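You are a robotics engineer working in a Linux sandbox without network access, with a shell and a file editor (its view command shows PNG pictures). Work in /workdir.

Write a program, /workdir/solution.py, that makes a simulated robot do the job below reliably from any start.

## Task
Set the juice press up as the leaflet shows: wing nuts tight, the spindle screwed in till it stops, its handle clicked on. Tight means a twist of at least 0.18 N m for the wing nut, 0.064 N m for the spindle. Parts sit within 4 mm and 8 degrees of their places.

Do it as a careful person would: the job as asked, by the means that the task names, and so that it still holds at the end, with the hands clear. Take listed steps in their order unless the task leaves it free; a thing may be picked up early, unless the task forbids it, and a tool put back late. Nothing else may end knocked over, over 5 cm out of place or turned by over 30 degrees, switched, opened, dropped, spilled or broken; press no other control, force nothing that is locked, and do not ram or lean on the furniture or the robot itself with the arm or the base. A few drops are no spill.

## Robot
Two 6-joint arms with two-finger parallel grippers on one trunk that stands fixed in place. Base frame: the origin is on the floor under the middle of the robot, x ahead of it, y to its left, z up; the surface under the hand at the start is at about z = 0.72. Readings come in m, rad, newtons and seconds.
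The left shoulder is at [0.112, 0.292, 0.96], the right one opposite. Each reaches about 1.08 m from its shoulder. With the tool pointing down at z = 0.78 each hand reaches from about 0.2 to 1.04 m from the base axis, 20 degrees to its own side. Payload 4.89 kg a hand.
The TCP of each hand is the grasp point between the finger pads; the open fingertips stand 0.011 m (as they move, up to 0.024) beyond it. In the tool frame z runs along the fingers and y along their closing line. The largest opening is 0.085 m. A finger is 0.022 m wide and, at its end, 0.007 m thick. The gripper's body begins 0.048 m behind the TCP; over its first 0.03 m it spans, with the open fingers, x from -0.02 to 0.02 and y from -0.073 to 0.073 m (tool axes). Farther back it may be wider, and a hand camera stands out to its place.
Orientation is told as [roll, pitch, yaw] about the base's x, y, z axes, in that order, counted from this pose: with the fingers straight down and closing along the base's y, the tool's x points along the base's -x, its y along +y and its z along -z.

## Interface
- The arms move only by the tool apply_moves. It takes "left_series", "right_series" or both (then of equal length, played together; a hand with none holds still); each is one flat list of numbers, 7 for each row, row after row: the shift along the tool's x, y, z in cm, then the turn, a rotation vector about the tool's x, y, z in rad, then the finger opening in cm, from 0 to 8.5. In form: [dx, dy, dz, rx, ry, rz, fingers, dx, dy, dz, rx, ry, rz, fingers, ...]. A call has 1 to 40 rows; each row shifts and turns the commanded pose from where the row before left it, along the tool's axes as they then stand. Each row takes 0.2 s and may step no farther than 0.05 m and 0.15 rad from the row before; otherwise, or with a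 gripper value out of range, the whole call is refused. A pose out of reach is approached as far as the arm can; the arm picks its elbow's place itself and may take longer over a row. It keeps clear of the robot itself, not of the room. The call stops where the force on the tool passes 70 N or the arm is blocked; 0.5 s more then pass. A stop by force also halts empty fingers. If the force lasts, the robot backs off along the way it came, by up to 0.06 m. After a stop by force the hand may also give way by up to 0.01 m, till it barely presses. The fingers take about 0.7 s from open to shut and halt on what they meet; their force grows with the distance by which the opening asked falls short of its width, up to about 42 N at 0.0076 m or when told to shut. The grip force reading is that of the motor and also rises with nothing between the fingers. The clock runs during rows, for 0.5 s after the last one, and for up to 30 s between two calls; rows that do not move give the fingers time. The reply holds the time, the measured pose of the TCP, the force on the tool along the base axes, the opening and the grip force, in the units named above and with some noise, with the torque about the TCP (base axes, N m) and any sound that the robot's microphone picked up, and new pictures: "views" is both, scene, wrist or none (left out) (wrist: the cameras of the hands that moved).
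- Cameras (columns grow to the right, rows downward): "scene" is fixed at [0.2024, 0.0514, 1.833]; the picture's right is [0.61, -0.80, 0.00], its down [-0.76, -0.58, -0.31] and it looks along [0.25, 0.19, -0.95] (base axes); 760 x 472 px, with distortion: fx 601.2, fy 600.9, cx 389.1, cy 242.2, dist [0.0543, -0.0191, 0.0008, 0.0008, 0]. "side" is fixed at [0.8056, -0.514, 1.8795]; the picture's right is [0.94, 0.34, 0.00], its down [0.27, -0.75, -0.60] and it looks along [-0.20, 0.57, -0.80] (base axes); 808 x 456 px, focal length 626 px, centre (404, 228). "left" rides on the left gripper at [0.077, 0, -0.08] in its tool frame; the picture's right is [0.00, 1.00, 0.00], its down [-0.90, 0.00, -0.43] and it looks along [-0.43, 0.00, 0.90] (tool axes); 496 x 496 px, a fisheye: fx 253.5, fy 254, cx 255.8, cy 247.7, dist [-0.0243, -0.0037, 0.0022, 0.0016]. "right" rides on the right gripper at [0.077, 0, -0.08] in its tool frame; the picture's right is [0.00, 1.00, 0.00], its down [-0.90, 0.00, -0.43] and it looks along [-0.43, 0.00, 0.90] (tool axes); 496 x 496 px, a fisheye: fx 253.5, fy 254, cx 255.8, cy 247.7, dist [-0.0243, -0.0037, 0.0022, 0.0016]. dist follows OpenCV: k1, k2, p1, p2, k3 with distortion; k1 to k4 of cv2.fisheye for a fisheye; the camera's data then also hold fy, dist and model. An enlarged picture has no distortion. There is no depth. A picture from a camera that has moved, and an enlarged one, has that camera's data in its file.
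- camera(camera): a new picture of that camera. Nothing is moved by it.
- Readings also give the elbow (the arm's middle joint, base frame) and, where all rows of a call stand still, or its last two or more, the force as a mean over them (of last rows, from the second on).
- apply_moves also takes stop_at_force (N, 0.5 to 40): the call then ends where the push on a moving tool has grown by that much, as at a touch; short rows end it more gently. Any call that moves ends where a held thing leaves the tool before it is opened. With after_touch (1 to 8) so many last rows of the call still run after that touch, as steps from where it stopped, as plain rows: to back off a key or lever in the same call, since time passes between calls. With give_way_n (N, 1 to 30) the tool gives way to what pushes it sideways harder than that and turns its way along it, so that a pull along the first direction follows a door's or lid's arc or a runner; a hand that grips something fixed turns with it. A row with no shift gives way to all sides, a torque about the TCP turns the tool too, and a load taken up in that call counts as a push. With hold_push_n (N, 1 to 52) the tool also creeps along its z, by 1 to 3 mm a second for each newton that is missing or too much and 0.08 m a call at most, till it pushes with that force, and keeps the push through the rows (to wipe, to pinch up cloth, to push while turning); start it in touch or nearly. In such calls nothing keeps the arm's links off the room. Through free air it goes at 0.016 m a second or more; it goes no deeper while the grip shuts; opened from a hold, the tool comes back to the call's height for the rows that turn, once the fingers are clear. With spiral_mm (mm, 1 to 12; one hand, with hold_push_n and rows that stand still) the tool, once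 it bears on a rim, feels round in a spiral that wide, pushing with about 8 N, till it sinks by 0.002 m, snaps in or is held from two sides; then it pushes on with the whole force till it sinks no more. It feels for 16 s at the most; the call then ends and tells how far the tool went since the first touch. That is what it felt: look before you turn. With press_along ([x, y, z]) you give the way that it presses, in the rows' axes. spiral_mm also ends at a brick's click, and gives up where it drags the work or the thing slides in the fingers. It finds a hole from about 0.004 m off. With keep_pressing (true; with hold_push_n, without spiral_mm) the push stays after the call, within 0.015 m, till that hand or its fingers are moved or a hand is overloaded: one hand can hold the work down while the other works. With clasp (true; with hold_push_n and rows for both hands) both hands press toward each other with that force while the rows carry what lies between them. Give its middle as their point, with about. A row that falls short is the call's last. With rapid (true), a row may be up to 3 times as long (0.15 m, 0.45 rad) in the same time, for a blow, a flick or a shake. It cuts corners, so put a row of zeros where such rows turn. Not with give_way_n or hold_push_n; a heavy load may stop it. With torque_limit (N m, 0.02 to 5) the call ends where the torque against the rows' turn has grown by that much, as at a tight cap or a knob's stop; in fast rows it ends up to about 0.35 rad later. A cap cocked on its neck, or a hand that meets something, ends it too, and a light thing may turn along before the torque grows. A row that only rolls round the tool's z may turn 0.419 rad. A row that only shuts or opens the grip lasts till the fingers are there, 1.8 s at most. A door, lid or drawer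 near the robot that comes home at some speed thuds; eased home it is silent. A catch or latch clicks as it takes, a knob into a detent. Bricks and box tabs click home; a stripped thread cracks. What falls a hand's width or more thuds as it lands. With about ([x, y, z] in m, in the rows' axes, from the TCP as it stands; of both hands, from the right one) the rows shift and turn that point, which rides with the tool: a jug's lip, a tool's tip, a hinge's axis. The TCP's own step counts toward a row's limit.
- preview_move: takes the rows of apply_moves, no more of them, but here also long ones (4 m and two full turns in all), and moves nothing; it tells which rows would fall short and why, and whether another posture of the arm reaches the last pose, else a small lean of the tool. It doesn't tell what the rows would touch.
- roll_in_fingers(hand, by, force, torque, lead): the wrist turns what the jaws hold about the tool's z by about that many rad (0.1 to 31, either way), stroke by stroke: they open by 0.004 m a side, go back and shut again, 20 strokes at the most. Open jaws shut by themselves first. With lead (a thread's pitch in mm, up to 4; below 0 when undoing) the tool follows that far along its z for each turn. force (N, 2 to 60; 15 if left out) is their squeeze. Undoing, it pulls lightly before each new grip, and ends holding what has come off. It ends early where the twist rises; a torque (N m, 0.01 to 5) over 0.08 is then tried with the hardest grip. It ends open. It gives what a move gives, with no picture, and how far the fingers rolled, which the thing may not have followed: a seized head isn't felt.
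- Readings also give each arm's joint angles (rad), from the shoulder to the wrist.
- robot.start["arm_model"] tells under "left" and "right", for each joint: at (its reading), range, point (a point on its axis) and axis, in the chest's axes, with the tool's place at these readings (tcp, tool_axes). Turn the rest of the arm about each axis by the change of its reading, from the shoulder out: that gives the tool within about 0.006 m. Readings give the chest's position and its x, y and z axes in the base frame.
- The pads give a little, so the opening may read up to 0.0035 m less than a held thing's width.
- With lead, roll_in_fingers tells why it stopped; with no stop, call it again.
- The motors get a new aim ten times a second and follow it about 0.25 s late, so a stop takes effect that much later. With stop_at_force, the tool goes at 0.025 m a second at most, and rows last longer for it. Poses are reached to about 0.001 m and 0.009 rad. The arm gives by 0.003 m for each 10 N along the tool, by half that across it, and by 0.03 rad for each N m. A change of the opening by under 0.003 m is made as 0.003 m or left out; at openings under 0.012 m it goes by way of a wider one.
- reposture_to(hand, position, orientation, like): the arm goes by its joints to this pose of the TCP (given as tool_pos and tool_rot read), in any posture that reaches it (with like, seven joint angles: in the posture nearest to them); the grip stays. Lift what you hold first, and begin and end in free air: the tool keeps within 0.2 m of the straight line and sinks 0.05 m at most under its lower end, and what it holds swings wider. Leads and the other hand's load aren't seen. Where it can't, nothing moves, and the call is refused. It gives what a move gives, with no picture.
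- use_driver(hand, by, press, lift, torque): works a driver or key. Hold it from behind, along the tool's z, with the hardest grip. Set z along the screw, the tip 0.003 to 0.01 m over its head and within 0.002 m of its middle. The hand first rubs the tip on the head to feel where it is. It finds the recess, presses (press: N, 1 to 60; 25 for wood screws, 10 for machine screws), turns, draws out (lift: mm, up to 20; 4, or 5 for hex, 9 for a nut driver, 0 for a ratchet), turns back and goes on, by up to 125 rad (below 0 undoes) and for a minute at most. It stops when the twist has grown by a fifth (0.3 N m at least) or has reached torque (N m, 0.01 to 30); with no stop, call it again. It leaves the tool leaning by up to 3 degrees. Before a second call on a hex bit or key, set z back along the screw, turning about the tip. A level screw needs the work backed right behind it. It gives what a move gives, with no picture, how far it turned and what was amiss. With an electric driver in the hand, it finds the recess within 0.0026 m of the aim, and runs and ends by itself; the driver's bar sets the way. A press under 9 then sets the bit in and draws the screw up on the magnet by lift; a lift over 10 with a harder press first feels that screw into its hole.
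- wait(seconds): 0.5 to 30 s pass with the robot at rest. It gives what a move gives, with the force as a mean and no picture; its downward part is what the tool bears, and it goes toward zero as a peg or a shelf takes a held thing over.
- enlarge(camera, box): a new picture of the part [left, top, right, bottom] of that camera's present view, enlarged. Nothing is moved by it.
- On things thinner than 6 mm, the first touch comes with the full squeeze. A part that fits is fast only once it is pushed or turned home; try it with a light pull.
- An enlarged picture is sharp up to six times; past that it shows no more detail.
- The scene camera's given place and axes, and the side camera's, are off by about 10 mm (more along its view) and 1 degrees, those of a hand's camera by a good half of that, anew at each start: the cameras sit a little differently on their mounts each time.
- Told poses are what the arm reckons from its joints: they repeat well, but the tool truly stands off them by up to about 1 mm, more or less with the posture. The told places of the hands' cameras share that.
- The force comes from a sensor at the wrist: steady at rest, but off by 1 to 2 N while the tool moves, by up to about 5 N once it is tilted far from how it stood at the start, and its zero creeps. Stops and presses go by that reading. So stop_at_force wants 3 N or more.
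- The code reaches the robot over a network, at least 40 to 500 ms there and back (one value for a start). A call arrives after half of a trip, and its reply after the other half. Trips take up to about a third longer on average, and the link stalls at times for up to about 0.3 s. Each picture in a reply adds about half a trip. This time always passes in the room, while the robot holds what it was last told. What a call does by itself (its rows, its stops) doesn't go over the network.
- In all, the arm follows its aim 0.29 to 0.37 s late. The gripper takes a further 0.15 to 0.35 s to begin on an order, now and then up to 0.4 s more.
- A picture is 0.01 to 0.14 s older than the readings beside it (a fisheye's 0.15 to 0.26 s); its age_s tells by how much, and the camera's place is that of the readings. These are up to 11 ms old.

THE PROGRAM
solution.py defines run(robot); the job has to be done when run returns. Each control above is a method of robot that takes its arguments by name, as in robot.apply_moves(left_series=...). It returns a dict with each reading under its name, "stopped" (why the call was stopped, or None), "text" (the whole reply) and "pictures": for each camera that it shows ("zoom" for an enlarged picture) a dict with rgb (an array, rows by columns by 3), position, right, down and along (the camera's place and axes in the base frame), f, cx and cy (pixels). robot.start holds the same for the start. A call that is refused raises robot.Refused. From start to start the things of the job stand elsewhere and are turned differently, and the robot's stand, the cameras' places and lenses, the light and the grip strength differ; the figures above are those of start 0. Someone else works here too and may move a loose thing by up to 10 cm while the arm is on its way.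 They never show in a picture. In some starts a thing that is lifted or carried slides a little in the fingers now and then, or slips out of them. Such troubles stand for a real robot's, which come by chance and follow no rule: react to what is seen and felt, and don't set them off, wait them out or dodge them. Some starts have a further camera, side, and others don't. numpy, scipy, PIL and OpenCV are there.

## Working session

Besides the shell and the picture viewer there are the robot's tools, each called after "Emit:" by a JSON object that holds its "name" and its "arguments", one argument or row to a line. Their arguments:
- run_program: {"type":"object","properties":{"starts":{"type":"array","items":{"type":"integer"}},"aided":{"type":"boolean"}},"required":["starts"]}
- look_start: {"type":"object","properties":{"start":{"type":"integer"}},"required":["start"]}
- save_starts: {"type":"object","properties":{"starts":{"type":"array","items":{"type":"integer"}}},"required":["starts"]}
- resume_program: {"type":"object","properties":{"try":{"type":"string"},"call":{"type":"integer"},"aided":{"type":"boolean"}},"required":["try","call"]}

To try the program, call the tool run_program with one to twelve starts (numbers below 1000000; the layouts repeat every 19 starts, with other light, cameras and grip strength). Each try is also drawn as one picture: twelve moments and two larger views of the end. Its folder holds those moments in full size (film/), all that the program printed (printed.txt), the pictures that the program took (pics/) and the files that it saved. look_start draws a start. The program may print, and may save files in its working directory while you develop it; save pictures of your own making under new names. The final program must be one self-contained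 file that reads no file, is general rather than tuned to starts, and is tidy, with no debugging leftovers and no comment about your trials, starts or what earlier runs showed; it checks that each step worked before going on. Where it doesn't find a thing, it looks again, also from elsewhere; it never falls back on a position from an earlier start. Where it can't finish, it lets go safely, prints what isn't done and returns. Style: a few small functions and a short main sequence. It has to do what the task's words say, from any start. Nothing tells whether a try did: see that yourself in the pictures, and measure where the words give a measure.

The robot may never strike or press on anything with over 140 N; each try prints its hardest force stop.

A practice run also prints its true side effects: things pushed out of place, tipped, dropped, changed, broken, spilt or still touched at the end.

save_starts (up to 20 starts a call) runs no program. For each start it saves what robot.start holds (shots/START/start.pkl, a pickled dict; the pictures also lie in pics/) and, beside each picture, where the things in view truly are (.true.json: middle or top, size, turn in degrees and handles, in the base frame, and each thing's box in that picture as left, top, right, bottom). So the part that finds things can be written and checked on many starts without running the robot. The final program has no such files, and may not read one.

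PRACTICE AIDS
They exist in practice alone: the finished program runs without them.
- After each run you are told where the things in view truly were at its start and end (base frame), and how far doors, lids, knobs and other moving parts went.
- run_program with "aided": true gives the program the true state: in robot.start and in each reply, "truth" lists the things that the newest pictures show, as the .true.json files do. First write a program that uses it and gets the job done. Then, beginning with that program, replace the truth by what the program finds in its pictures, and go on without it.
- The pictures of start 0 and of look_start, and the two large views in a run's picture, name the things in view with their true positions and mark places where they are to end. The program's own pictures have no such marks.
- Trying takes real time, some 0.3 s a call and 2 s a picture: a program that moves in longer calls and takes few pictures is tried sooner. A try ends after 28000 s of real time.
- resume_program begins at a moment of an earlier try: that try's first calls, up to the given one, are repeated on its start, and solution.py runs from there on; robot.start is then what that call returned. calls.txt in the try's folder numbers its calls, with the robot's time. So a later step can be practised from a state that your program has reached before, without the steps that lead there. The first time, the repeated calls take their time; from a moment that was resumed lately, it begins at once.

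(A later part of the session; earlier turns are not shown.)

```bash
cd /workdir && cat src/00_head.py src/10_geom.py src/20_models.py
```

```text
"""Sets the juice press up as its leaflet shows.

Every part is a small model of convex solids. The hand cameras are calibrated on the
press frame; parts are found by colour and placed by fitting their edges; grips are chosen
by checking the hand and arm against all that is known to stand around.
"""
import collections
import contextlib
import functools
import itertools

import cv2
import numpy as np
from scipy.spatial import ConvexHull
from scipy.spatial.transform import Rotation

MM = 0.001
FAR = 15 * MM
X, Y, Z = np.eye(3)


class Trouble(Exception):
    """A step did not work out."""


# ---------------------------------------------------------------- poses and solids

def pose(at=(0, 0, 0), turn=(0, 0, 0)):
    """4x4 pose from a place and a rotation vector."""
    T = np.eye(4)
    T[:3, :3] = cv2.Rodrigues(np.array(turn, float))[0]
    T[:3, 3] = at
    return T


def spin(axis, degrees):
    return pose(turn=axis * np.radians(degrees))


def inv(T):
    return np.linalg.inv(T)


def put(T, points):
    return points @ T[:3, :3].T + T[:3, 3]


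def unit(v):
    return v / (np.linalg.norm(v, axis=-1, keepdims=True) + 1e-12)


def turn_of(T):
    return Rotation.from_matrix(T[:3, :3]).as_rotvec()


def apart(A, B):
    """Distance and angle between two poses."""
    return np.linalg.norm(A[:3, 3] - B[:3, 3]), np.linalg.norm(turn_of(inv(A) @ B))


def lean(T):
    """Angle of a pose's z from the vertical, in degrees."""
    return np.degrees(np.arccos(np.clip(T[2, 2], -1, 1)))


def level(T):
    """The pose stood upright, by the least turn."""
    return pose(T[:3, 3], unit(np.cross(T[:3, 2], Z)) * np.radians(lean(T))) @ pose(turn=turn_of(T))


def lathe(*rings, at=(0, 0, 0), axis=Z):
    """Corners of a turned body from (radius, height) pairs, in mm."""
    n = 48 if max(r for r, _ in rings) > 18 else 24
    a = np.arange(n) * 2 * np.pi / n
    rim = np.c_[np.cos(a), np.sin(a)] / np.cos(np.pi / n) ** 0.7
    points = np.vstack([np.c_[r * rim, np.full(n, z)] for r, z in rings])
    return np.roll(points, np.argmax(axis) + 1, axis=1) + at


def block(xs, ys, zs, T=np.eye(4)):
    """Corners of a box from its spans, in mm."""
    return put(T, np.array(list(itertools.product(xs, ys, zs)), float))


class Solid:
    """A convex body, perhaps with bores along z, as bounding planes and edge samples."""

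    def __init__(self, corners, colour=None, bores=(), drawn=True):
        self.corners, self.colour, self.drawn = corners * MM, colour, drawn
        self.half = np.ptp(self.corners, axis=0) / 2
        self.middle = self.corners.min(0) + self.half
        self.radius = np.linalg.norm(self.corners - self.middle, axis=1).max()
        self.planes, self.edges = self.outline(self.corners, drawn)
        self.bores, self.bore_corners = [], [bore * MM for bore in bores]
        for bore in self.bore_corners:
            planes, edges = self.outline(bore)
            self.bores.append(planes[abs(planes[:, 2]) < 0.9])
            edges = edges[edges[:, 12] > 0]
            edges[:, 6:12] = np.tile(Z, 2) * np.sign(edges[:, 8:9] + edges[:, 11:12])
            self.edges = np.vstack([self.edges, edges])

    @staticmethod
    def outline(corners, drawn=True):
        """Planes, and rows of (point, tangent, two face normals, is a crease, length)."""
        hull, rows = ConvexHull(corners), []
        for i, j in ((i, j) for i, js in enumerate(hull.neighbors) for j in js if j > i and drawn):
            m, n = hull.equations[[i, j], :3]
            if m @ n < 0.9999:
                a, b = corners[np.intersect1d(hull.simplices[i], hull.simplices[j])]
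                length = np.linalg.norm(b - a)
                count = int(np.clip(np.ceil(np.sqrt(length / MM) * 1.5 - 2), 1, 20))
                rows += [np.r_[a + (b - a) * (k + 0.5) / count, unit(b - a), m, n, m @ n < 0.85,
                               length / count] for k in range(count)]
        return np.unique(hull.equations.round(7), axis=0), np.reshape(rows, (-1, 14))

    def hides(self, points, eye):
        """Which points this body hides from the eye."""
        def span(planes):
            height = planes[:, :3] @ eye + planes[:, 3]
            slope = (points - eye) @ planes[:, :3].T
            t = -height / np.where(abs(slope) < 1e-12, 1e-12, slope)
            return (np.where(slope < 0, t, 0).max(1).clip(0),
                    np.where(slope >= 0, t, 1).min(1).clip(None, 1))
        enter, leave = span(self.planes)
        hidden = (leave - enter) * np.linalg.norm(points - eye, axis=1) > 0.6 * MM
        for bore in self.bores:
            first, last = span(bore)
            hidden &= (first > enter + 0.002) | (last < leave - 0.002)
        return hidden

    def distance(self, points):
        """Distance of points from the body; negative inside."""
        d = (points @ self.planes[:, :3].T + self.planes[:, 3]).max(1)
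        for bore in self.bores:
            d = np.maximum(d, -(points @ bore[:, :3].T + bore[:, 3]).max(1))
        return d


class Model:
    """A rigid thing made of solids.

    colour is the one to search it by, fold its symmetry about its z (0 if round), rests are
    the turns in which it may lie, and tips those from which it settles upright when let go.
    """

    def __init__(self, name, *solids, colour=None, fold=0, rests=(), tips=()):
        self.name, self.solids, self.colour, self.fold = name, solids, colour, fold
        self.rests, self.tips = [np.eye(4), *rests], list(tips)
        self.edges = np.vstack([s.edges for s in solids])
        self.owner = np.concatenate([np.full(len(s.edges), i) for i, s in enumerate(solids)])
        self.corners = np.vstack([s.corners for s in solids])
        self.middle = Z * (self.corners[:, 2].min() + self.corners[:, 2].max()) / 2
        self.radius = np.linalg.norm(self.corners - self.middle, axis=1).max()
        skin = np.vstack([self.corners, self.edges[:, :3]])
        self.skin = skin[np.unique(np.round(skin / (4 * MM)), axis=0, return_index=True)[1]]

    def hides(self, T, points, eye):
        back = inv(T)
        points, eye = put(back, points), put(back, eye)
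        way, hidden = unit(points - eye), np.zeros(len(points), bool)
        for s in self.solids:
            off = s.middle - eye
            near = ~hidden & (off @ off - (way @ off) ** 2 < s.radius ** 2)
            if near.any():
                hidden[near] = s.hides(points[near], eye)
        return hidden

    def distance(self, T, points):
        points = put(inv(T), points)
        return np.min([s.distance(points) for s in self.solids], axis=0)

    def gaps(self, T, points):
        """For each solid, its distance from the nearest of the points, up to FAR."""
        points = put(inv(T), points)
        near = [points[(abs(points - s.middle) < s.half + FAR).all(1)] for s in self.solids]
        return [min(s.distance(p).min(), FAR) if len(p) else FAR for s, p in zip(self.solids, near)]

    def seen_edges(self, T, eye, others=()):
        """Indices of the edge samples that show from the eye, and which of them are outline."""
        sight = put(inv(T), eye) - self.edges[:, :3]
        a, b = ((sight * self.edges[:, k:k + 3]).sum(1) > 0 for k in (6, 9))
        shown = np.flatnonzero((a != b) | (self.edges[:, 12] > 0) & a & b)
        for model, at in [(self, T), *others]:
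            shown = shown[~model.hides(at, put(T, self.edges[shown, :3]), eye)]
        return shown, (a != b)[shown]


def gaps(model, T, things):
    """Distances, up to FAR, between a model and each solid of the things."""
    skin, middle, found = put(T, model.skin), put(T, model.middle), [FAR]
    for other, at in things:
        if np.linalg.norm(put(at, other.middle) - middle) < other.radius + model.radius + FAR:
            found += [*other.gaps(at, skin), min(model.gaps(T, put(at, other.skin)))]
    return np.array(found)


# ---------------------------------------------------------------- the kit and the bench (mm, z up)

def hole(radius, low, high, x=0, y=0):
    return lathe((radius, low), (radius, high), at=(x, y, 0))


def wing(side):
    outline = [(6.8, 3.5), (13.8, 5.2), (18.8, 14.1), (16.9, 20.9), (11.2, 20.9), (6.8, 12)]
    return Solid(np.array([(side * x, y, z) for x, z in outline for y in (-1.7, 1.7)]), 'brass')


def easel(ys):
    return Solid(np.array([(x, y, z) for x, z in [(156, 0), (307, 270), (380, 270), (380, 0)] for y in ys]))


ON_SIDE, OVER = spin(X, 90), spin(X, 180)
POST_Y, POST_TOP, STUD_TOP, BASE_TOP, PEDESTAL_TOP, RING_X, TABLE_EDGE = 78.1, 196, 230, 12, 62, -91.4, -430
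FRAME = Model(
    'press frame',
    Solid(block((-119, 65), (-99, 99), (0, BASE_TOP)), 'green'),
    Solid(lathe((47.3, 12), (47.3, 56.5)), 'green'),
    Solid(lathe((63, 56.5), (63, PEDESTAL_TOP)), 'green'),
    Solid(lathe((26, 12), (26, 16), at=(RING_X, 0, 0)), 'green', [hole(22.2, 12, 16, RING_X)]),
    *[Solid(lathe((4.6, 12), (4.6, 14), at=(x, y, 0))) for x in (-106.5, 52.2) for y in (-85.2, 85.2)],
    *[Solid(lathe((2, 62), (2, 70.8), at=(-59.3, y, 0))) for y in (-8.5, 8.5)],
    *[Solid(block((55.1, 62.1), (-6, 6), (62, 70.6), spin(Z, a)), 'green') for a in (45, 135, 225, 315)],
    *[Solid(lathe(*rings, at=(0, y, 0)), colour) for y in (-POST_Y, POST_Y) for colour, *rings in (
        ('green', (13.1, 12), (13.1, 27.3)), (None, (7.9, 27.3), (7.9, POST_TOP)),
        (None, (3.85, POST_TOP), (3.85, STUD_TOP - 1.3), (3.2, STUD_TOP - 0.3)))],
    colour='green', fold=1)
# The frame is bolted down, so the bench, its walls, the leaflets and the other kit are given from it.
BENCH = Model(
    'bench',
    Solid(block((TABLE_EDGE, 400), (-1200, 400), (-50, 0))),
    Solid(block((-1500, 500), (383, 600), (-700, 900))),
    Solid(block((378, 600), (-1500, 600), (-700, 900))),
    easel((-224, 204)), easel((-935, -505)),
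    Solid(block((-158, 155), (-590, -371), (0, 13))),
    Solid(block((-153, 135), (-590, -394), (0, 70))),
    Solid(lathe((28, -470), (28, -380), at=(-56, 0, 40), axis=Y)),
    Solid(block((-143, -131), (-400, -380), (0, 46))),
    Solid(block((-200, 155), (-1100, -600), (0, 260))))
SOCKET, SOCKET_DEPTH = np.array([-32.8, -64.8, 8]) * MM, 33 * MM
BOARD = Model(
    'parts board',
    Solid(block((-152.4, 152.4), (-99.8, 99.8), (0, 8)), 'wood'),
    Solid(block((-126.6, -118.8), (-29, 84), (8, 17)), 'wood'),
    *[Solid(block((97.3, 148), (y - 5, y + 5), (8, 18)), 'wood') for y in (-50, 50)],
    Solid(lathe((13, 8), (13, 40.5), at=(-32.8, -64.8, 0)), 'wood', [hole(7.6, 8, 40.5, -32.8, -64.8)]),
    colour='wood', fold=1)
BEAKER = Model(
    'beaker', Solid(lathe((19.7, 0), (22.1, 42.4)), 'orange', [hole(18.9, 3, 42.4)]),
    Solid(lathe((19.4, 0), (19.4, 3)), 'orange', drawn=False), colour='orange', rests=[spin(X, 87), OVER])
SPOUT = Model('spout', Solid(lathe((5.2, -81.5), (5.2, -54), at=(0, 0, 8.8), axis=X)))
PAN = Model(
    'pan',
    Solid(lathe((54.6, 0), (54.6, 21.5)), None, [hole(50.6, 3, 21.5)]),
    Solid(lathe((54.7, 21.5), (54.7, 23.9)), 'blue', [hole(50.6, 21.5, 23.9)]),
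    Solid(lathe((50.6, 0), (50.6, 3)), drawn=False),
    Solid(lathe((7.7, 3), (7.7, 7.5), (6.4, 9))), *SPOUT.solids,
    colour='blue', fold=1, rests=[OVER], tips=[spin(Y, 45), spin(Y, 65)])
DISC = Model('drain disc', Solid(lathe((30, 0), (30, 10.2)), 'black', [hole(10.2, 0, 10.2)]), colour='black')
BASKET = Model(
    'basket',
    Solid(lathe((43.8, 0), (43.8, 73.5)), 'red', [hole(41, 0, 73.5)], drawn=False),
    Solid(lathe((43.9, 0), (43.9, 0.3))), Solid(lathe((40.9, 0), (40.9, 58.7)), 'red', drawn=False),
    colour='red', rests=[ON_SIDE])
PLATE = Model('pressing plate', Solid(lathe((40, 0), (40, 8)), 'wood'),
              Solid(lathe((12.1, 8), (12.1, 30.3), (11, 31.5)), 'wood'), colour='wood',
              rests=[spin(X, 140)], tips=[spin(X, 50)])
BEAM = Model(
    'cross beam',
    Solid(block((-92.2, 92.2), (-14, 14), (0, 16)), 'green', [hole(4.7, 0, 16, x) for x in (-POST_Y, POST_Y)]),
    Solid(lathe((13, 16), (13, 26.2)), 'brass', [hole(8, 16, 26.2)]),
    colour='green', fold=2, rests=[ON_SIDE], tips=[spin(X, 45)])
WASHER = Model('washer', Solid(lathe((12.05, 0), (12.05, 3.2)), 'grey', [hole(4.5, 0, 3.2)]))
NUT = Model('wing nut', Solid(lathe((8.4, 0), (8.4, 12)), 'brass', [hole(4.6, 0, 12)]), wing(1), wing(-1),
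            colour='brass', fold=2, rests=[ON_SIDE])
SPINDLE = Model(
    'spindle',
    Solid(lathe((3.6, 0), (4.85, 1.5), (4.85, 29.5))), Solid(lathe((5.5, 29.5), (5.5, 85.7))),
    Solid(lathe((12.9, 85.7), (13.9, 86.7), (13.9, 100.7), (12.9, 101.7)), 'black'),
    Solid(lathe((5, 101.7), (5, 113))), colour='black', rests=[spin(X, 84.4)])
HANDLE = Model(
    'handle',
    Solid(lathe((13, 0), (13, 16.2), (11.1, 18.4)), 'red', [hole(5.6, 0, 12)]),
    Solid(lathe((5.7, 12), (5.7, 18.4)), 'red', drawn=False),
    Solid(lathe((4.75, -42), (4.75, 42), at=(0, 0, 10), axis=X), 'red'),
    *[Solid(lathe((4.75, s * 40.2), (7.7, s * 43.2), (7.7, s * 49.2), (4.5, s * 52.2), at=(0, 0, 10), axis=X), 'red')
      for s in (-1, 1)],
    colour='red', fold=2, rests=[OVER, ON_SIDE], tips=[spin(X, 40), spin(Y, 62), spin(Y, 76)])


def fingertip(gap):
    """How far the fingertips stand beyond the TCP at an opening (both in mm)."""
    return np.interp(gap, [0, 20, 40, 60, 72, 85], [23.7, 23.9, 22.3, 18.5, 15.2, 10.7])


@functools.cache
def jaws(gap):
    """The palm, the fingers and their links at an opening (mm), in the tool frame."""
    tip, y = fingertip(gap), gap / 2
    links = [(13, y, tip - 38), (13, y + 15, tip - 38), (14, y + 33, tip - 46), (20, y, tip - 56),
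             (20, 64 + y / 4, -73 - y / 2), (20, 0, -95), (20, 45, -103)]
    finger = [block((-11, 11), (y, y + 7.5), (tip - 38, tip)), block((-9, 9), (y, y + 14), (tip - 38, tip - 7)),
              np.array([(side * a, b, c) for a, b, c in links for side in (-1, 1)])]
    return Model('jaws', *[Solid(f * [1, side, 1]) for f in finger for side in (-1, 1)], PALM)


def pad(inner, outer):
    outline = [(11, -26.75), (11, 5.9), (9.55, 9.25), (6.2, 10.7)]
    return Solid(np.array([(side * x, y, z) for x, z in outline for side in (-1, 1) for y in (inner, outer)]))


OPEN_PADS = Model('pads', *[pad(side * y, side * (y + thick)) for side in (-1, 1) for y, thick in ((42.7, 1.5), (44.2, 5))])
MOUNT = pose((0.077, 0, -0.08)) @ spin(Y, -25.5) @ spin(Z, 90)
PALM = Solid(np.vstack([block((-20, 20), (-22, 22), (-103, -48)), block((-36, 36), (-22, 22), (-103, -62))]))
HAND_BODY = [Solid(lathe((39, -200), (39, -100))), Solid(block((35, 100), (-16, 16), (-128, -82))),
             Solid(block((-58, -30), (-20, 20), (-130, -84)))]
IDLE_HAND = Model('other hand', Solid(lathe((75, 25), (105, -80), (105, -310))))


@functools.cache
def gripper(gap):
    """The whole hand with its camera."""
    return Model('hand', *jaws(gap).solids, *HAND_BODY)
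```

```bash
cd /workdir && export OMP_NUM_THREADS=1 OPENBLAS_NUM_THREADS=1 && cp -r src dev/src_028 && python dev/build.py dev/hooks.py dev/full.py && python dev/lint.py | grep "undefined"; cat src/30_view.py src/40_find.py
```

```text
1880 lines
# ---------------------------------------------------------------- pictures and fitting

# hue range (degrees), least saturation, most saturation, most brightness against the table's
COLOURS = {'red': (-22, 10, 0.48, 1, 9), 'orange': (9, 27, 0.48, 1, 9), 'brass': (30, 62, 0.70, 1, 9),
           'wood': (20, 46, 0.36, 0.70, 9), 'green': (95, 180, 0.22, 1, 9), 'blue': (200, 260, 0.28, 1, 9),
           'black': (-180, 360, 0, 0.45, 0.7), 'grey': (-180, 360, 0, 0.25, 9)}
READING_NOISE = 1.2 * MM, 0.006


def told_pose(picture):
    axes = np.array([picture['right'], picture['down'], picture['along']]).T
    return pose(picture['position'], Rotation.from_matrix(axes).as_rotvec())


class Lens:
    """A hand's camera: its told mount and its error on it, both in the tool frame, and the table's colour in it."""

    def __init__(self, picture, tool):
        self.mount, self.error = inv(tool) @ told_pose(picture), np.eye(4)
        if np.all(np.less(apart(self.mount, MOUNT), READING_NOISE)):
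            self.mount = MOUNT
        rgb = picture['rgb'].reshape(-1, 3).astype(np.float32) + 1
        grey = rgb[(rgb.min(1) > 50) & (rgb.min(1) > 0.7 * rgb.max(1))]
        self.table = np.median(grey, axis=0)


class View:
    """One picture, the tool pose it was taken at, and the jaws that cover some of it."""

    def __init__(self, picture, lens, gap):
        self.data, self.rgb, self.lens = picture, picture['rgb'], lens
        self.tool = told_pose(picture) @ inv(lens.mount)
        self.size, self.maps, self.cover = self.rgb.shape[1::-1], {}, [(jaws(round(gap)), self.tool)]

    @property
    def camera(self):
        return self.tool @ self.lens.error @ self.lens.mount

    @property
    def eye(self):
        return self.camera[:3, 3]

    def project(self, points):
        """Pixel positions of points in the base frame."""
        d, (x, y, z) = self.data, put(inv(self.camera), points).T
        k, r = d.get('dist', np.zeros(5)), np.hypot(x, y) + 1e-12
        if d.get('model') == 'fisheye':
            t = np.arctan2(r, z)
            gain = t * np.polyval([k[3], k[2], k[1], k[0], 1], t * t) / r
        else:
            z = np.maximum(z, 0.01)
            gain = np.polyval([k[4], k[1], k[0], 1], np.minimum(r / z, 1) ** 2) / z
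        return np.stack([x * gain * d['f'] + d['cx'], y * gain * d.get('fy', d['f']) + d['cy']], -1) - 0.5

    def shows(self, pixels, margin=2):
        return np.all((pixels > margin) & (pixels < np.subtract(self.size, margin + 1)), axis=-1)

    def colour(self, name):
        """Map from 0 to 1 of where the picture has this colour."""
        if name not in self.maps:
            rgb = cv2.GaussianBlur(self.rgb.astype(np.float32), (0, 0), 0.8) / self.lens.table
            hue, sat, value = cv2.split(cv2.cvtColor(rgb, cv2.COLOR_RGB2HSV))
            low, high, pale, deep, bright = COLOURS[name]
            hue = (hue - (low + high) / 2 + 180) % 360 - 180
            slack = np.minimum.reduce([((high - low) / 2 - abs(hue)) / 6, (bright - value) / 0.2,
                                       (sat - pale) / 0.1 + (pale == 0), (deep - sat) / 0.1 + (deep == 1)])
            self.maps[name] = np.clip(slack + 0.5, 0, 1)
        return self.maps[name]

    def tones(self, octave):
        """The picture with even noise in light and dark, blurred for a search step of 2**octave."""
        if octave not in self.maps:
            tones = np.sqrt(self.rgb.astype(np.float32) / self.lens.table + 0.02)
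            tones = 1.8 * tones - 0.8 * tones.mean(2, keepdims=True)
            self.maps[octave] = cv2.GaussianBlur(tones, (0, 0), 0.7 * 2 ** octave)
        return self.maps[octave]


def sample(image, pixels):
    return cv2.remap(image, pixels.astype(np.float32), None, cv2.INTER_LINEAR,
                     borderMode=cv2.BORDER_REPLICATE)


class Trace:
    """A model's visible edge samples in one view, and the picture's edges across each of them."""

    def __init__(self, model, T, view, reach, others):
        index, outline = model.seen_edges(T, view.eye, [*others, *view.cover])
        pixels = view.project(put(T, model.edges[index, :3]))
        keep = view.shows(pixels, 4)
        self.view, self.edges, self.pixels, self.weight = view, model.edges[index[keep]], pixels[keep], np.zeros(0)
        if not keep.any():
            return
        points, outline, owner = put(T, self.edges[:, :3]), outline[keep], model.owner[index[keep]]
        along = view.project(points + self.edges[:, 3:6] @ T[:3, :3].T * MM) - self.pixels
        scale = view.data['f'] / np.linalg.norm(points - view.eye, axis=1).mean()
        self.weight = np.sqrt(np.linalg.norm(along, axis=1) * self.edges[:, 13] / MM).clip(0, 5)
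        self.weight *= np.where(outline, 1, 0.6)
        along = unit(along)
        across = along[:, ::-1] * [1, -1]
        out = view.project(points + (self.edges[:, 6:9] + self.edges[:, 9:12]) @ T[:3, :3].T * MM)
        self.across = across * np.where(((out - self.pixels) * across).sum(1) < 0, -1, 1)[:, None]
        self.spread = max(reach * scale, 0.9)
        octave = int(np.clip(np.round(np.log2(self.spread / 4)), 0, 3))
        steps = np.arange(-14, 15) * 2.0 ** octave
        line = self.pixels[:, None] + self.across[:, None] * steps[:, None]
        left, mid, right = (sample(view.tones(octave), line + along[:, None] * s * 1.5 * 2 ** octave)
                            for s in (-1, 0, 1))
        rise = np.linalg.norm(np.gradient(left + mid + right, axis=1), axis=2) / 3
        rise = np.maximum(rise - np.linalg.norm(right - left, axis=2) / 3, 0)
        before, here, after = rise[:, :-2], rise[:, 1:-1], rise[:, 2:]
        shift = np.clip((after - before) / (2 * (2 * here - before - after) + 1e-9), -0.5, 0.5)
        self.offsets = steps[1:-1] + shift * 2 ** octave
        self.strength = ((here >= before) & (here > after)) * here ** 2 / (here ** 2 + 0.03 ** 2)
        for i, solid in enumerate(model.solids):
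            rows = (outline | (not solid.drawn)) & (owner == i)
            if solid.colour in COLOURS and rows.any():
                aside = self.across[rows, None] * 2.5 * 2 ** octave
                inner, outer = (sample(view.colour(solid.colour), line[rows, 1:-1] + s * aside) for s in (-1, 1))
                self.strength[rows] *= 0.25 + 0.75 * (inner if solid.drawn else abs(inner - outer))

    def shifts(self, T):
        return ((self.view.project(put(T, self.edges[:, :3])) - self.pixels) * self.across).sum(1)

    def match(self, T):
        """For each sample: how far the best edge lies from it, and how well that edge supports it."""
        gaps = self.offsets - self.shifts(T)[:, None]
        support = self.strength * np.exp(-0.5 * (gaps / self.spread) ** 2)
        best = np.arange(len(gaps)), support.argmax(1)
        return gaps[best], support[best]


def nudge(model, T, step):
    """T shifted and turned, along the base axes, about the model's middle."""
    middle = put(T, model.middle)
    return pose(middle + step[:3], step[3:]) @ pose(-middle) @ T


def fit(model, T, views, freedom, reaches, others=(), mount=()):
    """Moves a model onto its edges in the views; returns the pose and a score from 0 to 1.

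    freedom is how far the pose may be off (3 shifts, 3 turns) and reaches are the search widths,
    coarse to fine. If the mount is given a freedom too, the camera's error is solved for as well.
    """
    spread, error = np.r_[freedom, mount] + 1e-7, views[0].lens.error
    state, score = np.zeros(len(spread)), 0

    def placed(state):
        if len(mount):
            views[0].lens.error = pose(state[6:9], state[9:]) @ error
        return nudge(model, T, state[:6])

    for reach in reaches:
        traces = [Trace(model, placed(state), view, reach, others) for view in views]
        traces = [t for t in traces if len(t.edges)]
        if sum(len(t.edges) for t in traces) < 12:
            return placed(state), 0
        slopes = np.array([np.concatenate([t.shifts(at) / t.spread for at in [placed(state + step)] for t in traces])
                           for step in np.eye(len(state)) * 1e-5]).T / 1e-5
        for _ in range(4):
            at = placed(state)
            gaps, support = np.hstack([np.divide(t.match(at), [[t.spread], [1]]) for t in traces])
            weight = np.concatenate([t.weight for t in traces])
            pull = slopes.T * support * weight / 4
            state = state + np.linalg.solve(pull @ slopes + np.diag(spread ** -2.0),
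                                            pull @ gaps - state / spread ** 2)
        score = support @ weight / weight.sum()
    return placed(state), score


# ---------------------------------------------------------------- searching by colour and outline

def outline_mask(size, pixels):
    mask = np.zeros(size[::-1], np.uint8)
    hull = cv2.convexHull(np.round(np.clip(pixels, -3000, 3000) * 8).astype(np.int32))
    return cv2.fillConvexPoly(mask, hull, 1, shift=3) > 0


def free_pixels(view, things, colour):
    """1 where neither the hand nor a known thing of this colour shows in the view."""
    taken = np.zeros(view.size[::-1], np.uint8)
    solids = [(s, T) for model, T in things for s in model.solids if colour and s.colour == colour]
    for solid, T in solids + [(s, T) for model, T in view.cover for s in model.solids]:
        corners = put(T, solid.corners)
        if ((corners - view.eye) @ view.camera[:3, 2]).min() > 0.01:
            taken |= outline_mask(view.size, view.project(corners))
    return 1 - cv2.dilate(taken, np.ones((3, 3), np.uint8)).astype(np.float32)


def grain(image):
    """The direction of the edge at each pixel, as a vector of the doubled angle, no longer than 1."""
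    dy, dx = np.gradient(np.atleast_3d(image), axis=(0, 1))
    xx, yy, xy = ((a * b).sum(2) for a, b in ((dx, dx), (dy, dy), (dx, dy)))
    return np.dstack([xx - yy, 2 * xy]) / (xx + yy + 0.03 ** 2)[..., None]


class Grid:
    """A level square raster over the table."""

    def __init__(self, middle, half, step):
        line = np.arange(-int(half / step), int(half / step) + 1) * step
        self.step, self.xy = step, np.stack(np.meshgrid(middle[0] + line, middle[1] + line), -1)

    def spread(self, function, z):
        """A smooth function of points, over the raster at height z."""
        sparse = np.c_[cv2.resize(self.xy, (64, 64)).reshape(-1, 2), np.full(64 * 64, z)]
        return cv2.resize(function(sparse).reshape(64, 64, -1), self.xy.shape[:2])

    def gather(self, views, weights, colour, z):
        """Where the views show a colour, and their grain, laid on the plane at height z."""
        total, count = np.array([0.035, 0, 0]), 0.1
        for view, weight in zip(views, weights):
            pixels = self.spread(view.project, z)
            weight = (sample(weight, pixels) * view.shows(pixels))[..., None]
            tones = sample(view.tones(int(self.step > 2 * MM)), pixels)
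            total = total + np.dstack([sample(view.colour(colour or 'grey'), pixels), grain(tones)]) * weight
            count = count + weight
        return (total / count).astype(np.float32)


def template(model, T, step):
    """Weights for a gathered raster that answer to the model as seen from above."""
    half = int((model.radius + 8 * MM) / step)
    size, middle = (2 * half + 1,) * 2, put(T, model.middle)[:2]
    paint, palette = np.zeros(size), [0, *COLOURS, None]
    for solid in sorted(model.solids, key=lambda s: put(T, s.corners)[:, 2].max()):
        mask = outline_mask(size, (put(T, solid.corners)[:, :2] - middle) / step + half)
        for bore in solid.bore_corners if abs(T[2, 2]) > 0.9 else ():
            mask &= ~outline_mask(size, (put(T, bore)[:, :2] - middle) / step + half)
        paint[mask] = palette.index(solid.colour)
    own = np.uint8(paint == palette.index(model.colour)) * bool(model.colour)
    ring = cv2.dilate(own, np.ones((2 * int(np.ceil(5 * MM / step)) + 1,) * 2, np.uint8)) - own
    edges = cv2.GaussianBlur(grain(paint), (0, 0), 0.8)
    return np.float32(np.dstack([own / (own.sum() + 1) - 0.7 * ring / (ring.sum() + 1), edges / np.hypot(*edges.T).sum()]))


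def resting(model, rest, floor):
    """The pose in which the model lies in this turn with its middle over the origin."""
    x, y, _ = put(rest, model.middle)
    return pose((-x, -y, floor - put(rest, model.corners)[:, 2].min())) @ rest


def matches(model, rest, views, middle, half, floors, known=()):
    """Poses in which the model's look from above matches the views, with how well, best first."""
    grid, found = Grid(middle, half + model.radius, np.clip(model.radius / 18, 1.4 * MM, 4 * MM)), []
    weights = [free_pixels(view, known, model.colour) for view in views]
    sweep = 360 if abs(rest[2, 2]) < 0.99 else 360 // model.fold if model.fold and model is not PAN else 1
    poses = [spin(Z, a) @ resting(model, rest, 0) for a in range(0, sweep, 12)]
    kernels = [template(model, T, grid.step) for T in poses]
    edges = model.edges[model.seen_edges(poses[0], Z)[0]]
    height = np.average(put(poses[0], edges[:, :3])[:, 2], weights=edges[:, 13])
    for floor in floors:
        image = grid.gather(views, weights, model.colour, floor + height)
        for T, kernel in zip(poses, kernels):
            match = sum(cv2.filter2D(image[..., k], -1, kernel[..., k], borderType=cv2.BORDER_CONSTANT) for k in range(3))
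            peaks = np.argwhere((match == cv2.dilate(match, np.ones((9, 9)))) & (match > 0.15))
            found += [(pose((*grid.xy[i, j], floor)) @ T, match[i, j])
                      for i, j in sorted(peaks, key=lambda peak: -match[tuple(peak)])[:8]]
    return sorted(found, key=lambda match: -match[1])


def distinct(model, found, count=4):
    """The best few of some matches that differ from each other in place or in the way they lie."""
    poses, found = [], sorted(found, key=lambda match: -match[1])
    for T, match in found:
        if len(poses) < count and match > 0.6 * found[0][1] and not any(
                np.linalg.norm(put(T - other, model.middle)[:2]) < min(model.radius, 0.06)
                and T[:3, 2] @ other[:3, 2] > 0.6 for other in poses):
            poses.append(T)
    return poses
```

```bash
cd /workdir && cat src/50_hand.py src/60_cell.py
```

```text
# ---------------------------------------------------------------- the arms and their hands

DOWN = spin(Y, 180)
ARM_REACH, ROLL_RANGE = 0.81, 2.95
CAMERA, SIGHT = MOUNT[:3, 3], MOUNT[:3, 2]


def gaze(yaw, slant):
    """The turn of the tool in which its camera looks toward yaw, this far off the vertical."""
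    return spin(Z, yaw) @ spin(Y, 25.5 - slant) @ DOWN


def raised(T, height):
    return pose(Z * height) @ T


class Arm:
    """The build of an arm, with its elbow up and its forearm on the outer side of the tool."""

    def __init__(self, name):
        self.name, self.side = name, 1 if name == 'left' else -1
        self.base = np.array([0.06, 0.42 * self.side, 0.96])

    def posture(self, T):
        """For a tool pose: the wrist's three joints, out to the forearm's end, and the wrist's roll."""
        wrist, (a, b, c) = T[:3, 3] - 0.242 * T[:3, 2], T[:3, 2]
        x, y, _ = wrist - self.base
        heading = np.arctan2(y, x) + self.side * np.arcsin(min(0.134 / np.hypot(x, y), 1))
        u, v = -np.sin(heading), np.cos(heading)
        out = unit(np.array([-c * v, c * u, a * v - b * u]))
        joints = wrist + np.array([0 * out, -0.1 * out, -0.1 * out + 0.127 * self.side * np.array([u, v, 0])])
        return joints, np.arctan2(out @ T[:3, 1], -out @ T[:3, 0])

    def roll(self, T):
        return self.posture(T)[1]

    def rolled(self, T, roll):
        return T @ pose(turn=Z * (roll - self.roll(T)))

    def forearm(self, T):
        """Points in the wrist's joints and along the forearm."""
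        wrist, bend, end = self.posture(T)[0]
        way, length = unit(end - self.base), np.linalg.norm(end - self.base)
        along = min((0.425 ** 2 + length ** 2 - 0.392 ** 2) / (2 * length), 0.425)
        elbow = self.base + along * way + np.sqrt(0.425 ** 2 - along ** 2) * unit(Z - way[2] * way)
        corner = 1.1 * bend - 0.1 * wrist
        return np.vstack([np.linspace(wrist - 0.02 * T[:3, 2], corner, 4),
                          np.linspace(corner, 1.16 * end - 0.16 * bend, 5), np.linspace(end, elbow, 12)])

    def overreach(self, T):
        return np.linalg.norm(self.posture(T)[0][2] - self.base) - ARM_REACH

    def reachable(self, T):
        (wrist, bend, end), roll = self.posture(T)
        return (0.22 < np.linalg.norm(end - self.base) < ARM_REACH and abs(roll) < ROLL_RANGE
                and min(wrist[0], T[0, 3]) > 0.26 and abs(unit(end - bend) @ T[:3, 2]) < 0.85)

    def within_reach(self, T):
        """The pose, drawn level toward the shoulder as far as the arm needs."""
        for _ in range(6):
            T = pose(unit((self.base - T[:3, 3]) * [1, 1, 0]) * max(self.overreach(T) + 0.02, 0)) @ T
        return T

    def leg(self, A, B, step=0.045):
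        """Poses, a row apart, on the straight way from A to B that keeps the wrist's roll in range."""
        swing = np.cross(A[:3, 2], B[:3, 2])
        swing = unit(swing) * np.arctan2(np.linalg.norm(swing), A[:3, 2] @ B[:3, 2])
        first, last = self.roll(A), self.roll(B)
        count = max(int(np.ceil(max(apart(A, B)[0] / step, apart(A, B)[1] / 0.14))), 1)
        while True:
            path = [self.rolled(pose(A[:3, 3] + s * (B[:3, 3] - A[:3, 3]), swing * s) @ pose(turn=turn_of(A)),
                                first + s * (last - first)) for s in np.linspace(0, 1, count + 1)]
            if max(apart(*pair)[1] for pair in itertools.pairwise(path)) < 0.145:
                return path[1:]
            count += 1 + count // 8


class Hand(Arm):
    """One hand: T is where it is, aim where it was sent, gap and opening are the same for its fingers (mm)."""

    def __init__(self, robot, name):
        super().__init__(name)
        self.note(robot.start)
        self.robot, self.picture = robot, robot.start['pictures'][name]
        self.lens, self.opening = Lens(self.picture, self.T), 85

    def note(self, reply):
        self.reply, self.gap = reply, reply[f'{self.name}_finger_gap'] / MM
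        self.twist = reply[f'{self.name}_ft_torque'][2]
        turn = Rotation.from_euler('xyz', reply[f'{self.name}_tool_rot']).as_rotvec()
        self.aim = self.T = pose(reply[f'{self.name}_tool_pos'], turn) @ DOWN
        return reply.get('stopped')

    def play(self, path, **options):
        """Runs through poses a row apart; tells why it was stopped, if it was."""
        path = [self.aim, *path]
        for i in range(0, len(path) - 1, 40):
            steps = [inv(A) @ B for A, B in itertools.pairwise(path[i:i + 41])]
            rows = [float(v) for step in steps for v in (*step[:3, 3] * 100, *turn_of(step), self.opening / 10)]
            stopped = self.note(self.robot.apply_moves(**{f'{self.name}_series': rows}, **options))
            if stopped or 'spiral_mm' in options:
                return stopped
            self.aim = path[i:i + 41][-1]
            if 'hold_push_n' in options:
                self.aim = raised(self.aim, (self.T - self.aim)[2, 3])

    def move(self, *poses, step=0.045, rest=3, **options):
        """Goes straight from pose to pose, and rests for some rows."""
        path = [self.aim]
        for T in poses:
            path += self.leg(path[-1], T, step)
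        stopped = self.play(path[1:] + path[-1:] * rest, **options)
        if rest and not stopped:
            self.settle()
        return stopped

    def settle(self):
        """Takes where the free hand has come to rest as its aim, so that the next move makes up for the lag."""
        self.aim = pose(self.T[:3, 3], turn_of(self.aim @ pose(turn=0.3 * turn_of(inv(self.aim) @ self.T))))

    def twirl(self, angle, step, **options):
        """Rolls the wrist by an angle, clockwise as the hand sees it."""
        angles = np.linspace(0, angle, int(abs(angle) / step) + 2)[1:]
        return self.play([self.aim @ pose(turn=Z * a) for a in (*angles, angle, angle)], **options)

    def fingers(self, opening):
        self.opening = float(np.clip(opening, 0, 85))
        self.play([self.aim] * 2)

    def spread(self, opening):
        """Sets the empty fingers to an opening, unless they have it."""
        if abs(self.gap - opening) > 2:
            self.fingers(opening)

    def look(self, point, radius):
        """A picture of what lies within a radius round a point."""
        eye = View(self.picture, self.lens, self.gap)
        eye.tool = self.T
        half = max(int(eye.data['f'] * np.arctan2(radius, np.linalg.norm(point - eye.eye))), 36)
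        if half > 135:
            picture = self.robot.camera(camera=self.name)['pictures'][self.name]
        else:
            u, v = np.clip(eye.project(point), half, np.subtract(eye.size, half)).astype(int).tolist()
            picture = self.robot.enlarge(camera=self.name, box=[u - half, v - half, u + half, v + half])['pictures']['zoom']
        return View(picture, self.lens, self.gap)


# ---------------------------------------------------------------- the workplace

TURNS = [spin(Z, a) @ spin(Y, tilt) @ spin(Z, yaw - a) @ DOWN for tilt in (0, 13, 26, 39, 52)
         for a in range(0, 360 if tilt else 1, 30) for yaw in range(0, 360, 30)]
# The least gap round the hand, the least from the forearm's axis, and the most spare opening (mm).
Margins = collections.namedtuple('Margins', 'hand arm spare')
ROOMY, TIGHT = Margins(0.6 * MM, 56 * MM, 85), Margins(-1.5 * MM, 47 * MM, 6)
SIDESTEPS = [np.eye(4), pose(0.03 * Z), *[pose(put(spin(Z, a), reach * X + 0.005 * Z))
                                          for reach in (0.02, 0.04, 0.07, 0.12) for a in range(0, 360, 45)]]


def cheapest(offers, surcharge, limit=np.inf):
    """Of (cost, item) offers, the one under a limit that is cheapest once a slow surcharge is added."""
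    choice = None
    for cost, item in sorted(offers, key=lambda offer: offer[0]):
        if cost >= limit:
            break
        extra, result = surcharge(item, limit - cost)
        if cost + extra < limit:
            limit, choice = cost + extra, result
    return limit, choice


class Part:
    """A thing and its pose, if known.

    hold is its pose in the tool frame while it is held, and tried are the grips tried on it.
    It is lost from a fall until it is seen again.
    """

    def __init__(self, model):
        self.model, self.T, self.hold, self.tried = model, None, None, []
        self.seated = self.lost = False

    @property
    def middle(self):
        return put(self.T, self.model.middle)

    @property
    def rests(self):
        """The turns in which it may lie, the nearest to its present one first."""
        return sorted(self.model.rests, key=lambda rest: abs(lean(rest) - lean(self.T)))


class Cell:
    """All that is known to stand on the bench, and the ways of the working hand among it."""

    def __init__(self, robot):
        self.left, self.right = Hand(robot, 'left'), Hand(robot, 'right')
        self.hand, self.held, self.margins = self.left, None, ROOMY
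        self.parts = [Part(model) for model in (
            FRAME, BOARD, BEAM, PAN, BASKET, PLATE, BEAKER, DISC, SPINDLE, HANDLE, NUT, NUT, WASHER, WASHER)]
        self.frame, self.board = self.parts[:2]

    @property
    def table(self):
        return self.frame.T[2, 3]

    def loose(self, *without):
        """The parts that are still to be fitted."""
        return [part for part in self.parts[2:] if not part.seated and part not in without]

    def things(self, *without):
        """Models and poses of all that stands about."""
        things = [(p.model, p.T) for p in self.parts if p.T is not None and p not in (self.held, *without)]
        return things if self.frame.T is None else [(BENCH, self.frame.T), *things]

    def bench_room(self, points):
        """How far points over the table are from its front edge and from the fixed things on it."""
        points = put(inv(self.frame.T), points)
        return np.min([points[:, 0] - TABLE_EDGE * MM, *[s.distance(points) for s in BENCH.solids[1:]]], axis=0)

    def parking(self, hand):
        """Where a hand waits while the other one works."""
        return pose((0.36, -0.48 if hand is self.right else self.frame.T[1, 3] + 0.1, 1.3)) @ DOWN

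    def room(self, T, opening, *without):
        """Gaps round the open hand at a tool pose; negative if the arm cannot go there."""
        if not self.hand.reachable(T):
            return np.array([-1.0])
        idle = self.right if self.hand is self.left else self.left
        things, arm = [*self.things(*without), (IDLE_HAND, self.parking(idle))], self.hand.forearm(T)
        if any(model.distance(at, arm).min() < self.margins.arm for model, at in things
               if at[2, 3] + 2 * model.radius > arm[:, 2].min() - self.margins.arm):
            return np.array([-1.0])
        return gaps(gripper(round(opening)), T, things)

    def clearance(self, T, gap, load):
        """The least gap round the hand, and round its load of (part, hold) pairs, at a tool pose."""
        parts = [part for part, _ in load]
        return min([self.room(T, gap, *parts).min(),
                    *[gaps(part.model, T @ hold, self.things(part)).min() for part, hold in load]])

    def clear(self, A, B, need, gap, load):
        return all(self.clearance(T, gap, load) >= need for T in self.hand.leg(A, B, 0.012 if need < FAR else 0.03))

    def way_out(self, T, gap, load):
        """A pose beside a tool pose, or that pose, from which the way up is clear; None if there is none."""
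        need = np.clip(self.clearance(T, gap, load) - MM, -5 * MM, 1.5 * MM)
        for aside in (shift @ T for shift in SIDESTEPS):
            top = self.hand.within_reach(raised(aside, max(self.table + 0.3 - aside[2, 3], 0.05)))
            if self.clear(T, aside, need, gap, load) and self.clear(aside, top, need, gap, load):
                return aside

    def route(self, B):
        """Waypoints to a tool pose: straight if that is clear, else up, across and down."""
        hand, floor = self.hand, self.table + 0.12
        A, shape = hand.aim, (hand.gap, [(self.held, self.held.hold)] if self.held else [])
        near = min(A[2, 3], B[2, 3]) > floor or np.linalg.norm((A - B)[:2, 3]) < 0.1
        if near and self.clear(A, B, max(min(self.clearance(T, *shape) for T in (A, B)) - MM, MM), *shape):
            return [B]
        ends = [self.way_out(T, *shape) for T in (A, B)]
        tops = max(A[2, 3], B[2, 3], floor + 0.02) + np.arange(0, 0.32, 0.03)
        for need, top in itertools.product((FAR, 4 * MM, MM), tops):
            over = [hand.within_reach(raised(T, top - T[2, 3])) for T in ends if T is not None]
            home = hand.rolled(pose((0.45, self.frame.T[1, 3] - 0.2 + 0.1 * hand.side, top)) @ DOWN, 0)
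            for way in (over, [over[0], home, over[1]]) if len(over) == 2 else ():
                if all(self.clear(*pair, need, *shape) for pair in itertools.pairwise([way[0], *way])):
                    return [ends[0], *way, ends[1], B]
        raise Trouble('there is no free way for the arm')

    def travel(self, B):
        """Goes to a tool pose; slowly and by feel while a part that fell may stand anywhere."""
        care = {'stop_at_force': 12} if any(part.lost for part in self.parts) else {}
        stopped = self.hand.move(*self.route(B), **care)
        if not stopped and 3 * MM < apart(self.hand.T, B)[0] < 0.03:
            stopped = self.hand.move(B, **care)
        if stopped or apart(self.hand.T, B)[0] > 5 * MM:
            raise Trouble(f'the arm did not arrive: {stopped}')

    def hidden(self, part, eye):
        """The share of a part that other things hide from an eye."""
        points = put(part.T, part.model.skin[part.model.skin @ part.T[2, :3] > part.model.middle @ part.T[2, :3] - 2 * MM])
        return np.mean(np.any([model.hides(T, points, eye) for model, T in self.things(part)], axis=0))

    def view(self, point, radius, distance, wish, part=None, earlier=()):
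        """Pictures a point from a free pose, turned about as wished, with a new and open view of a part."""
        def surcharge(turn, limit):
            sight = put(turn, SIGHT)
            T = pose(point - put(turn, CAMERA + distance * SIGHT)) @ turn
            cost = sum(20 * max(0.45 - np.linalg.norm(sight - unit(point - view.eye)), 0) for view in earlier)
            if part and cost < limit:
                cost += 8 * self.hidden(part, point - distance * sight)
            free = cost < limit and all(self.room(T, gap).min() >= FAR for gap in (85, self.hand.gap))
            return cost if free else np.inf, T

        T = cheapest([(apart(turn, wish)[1] + 2 * np.linalg.norm(put(turn, SIGHT) - put(wish, SIGHT)), turn)
                      for turn in (wish, *TURNS) if put(turn, SIGHT)[2] < -0.6], surcharge)[1]
        if T is None:
            raise Trouble('there is no free place to look from')
        self.travel(T)
        self.hand.spread(85)
        return self.hand.look(point, radius)
```

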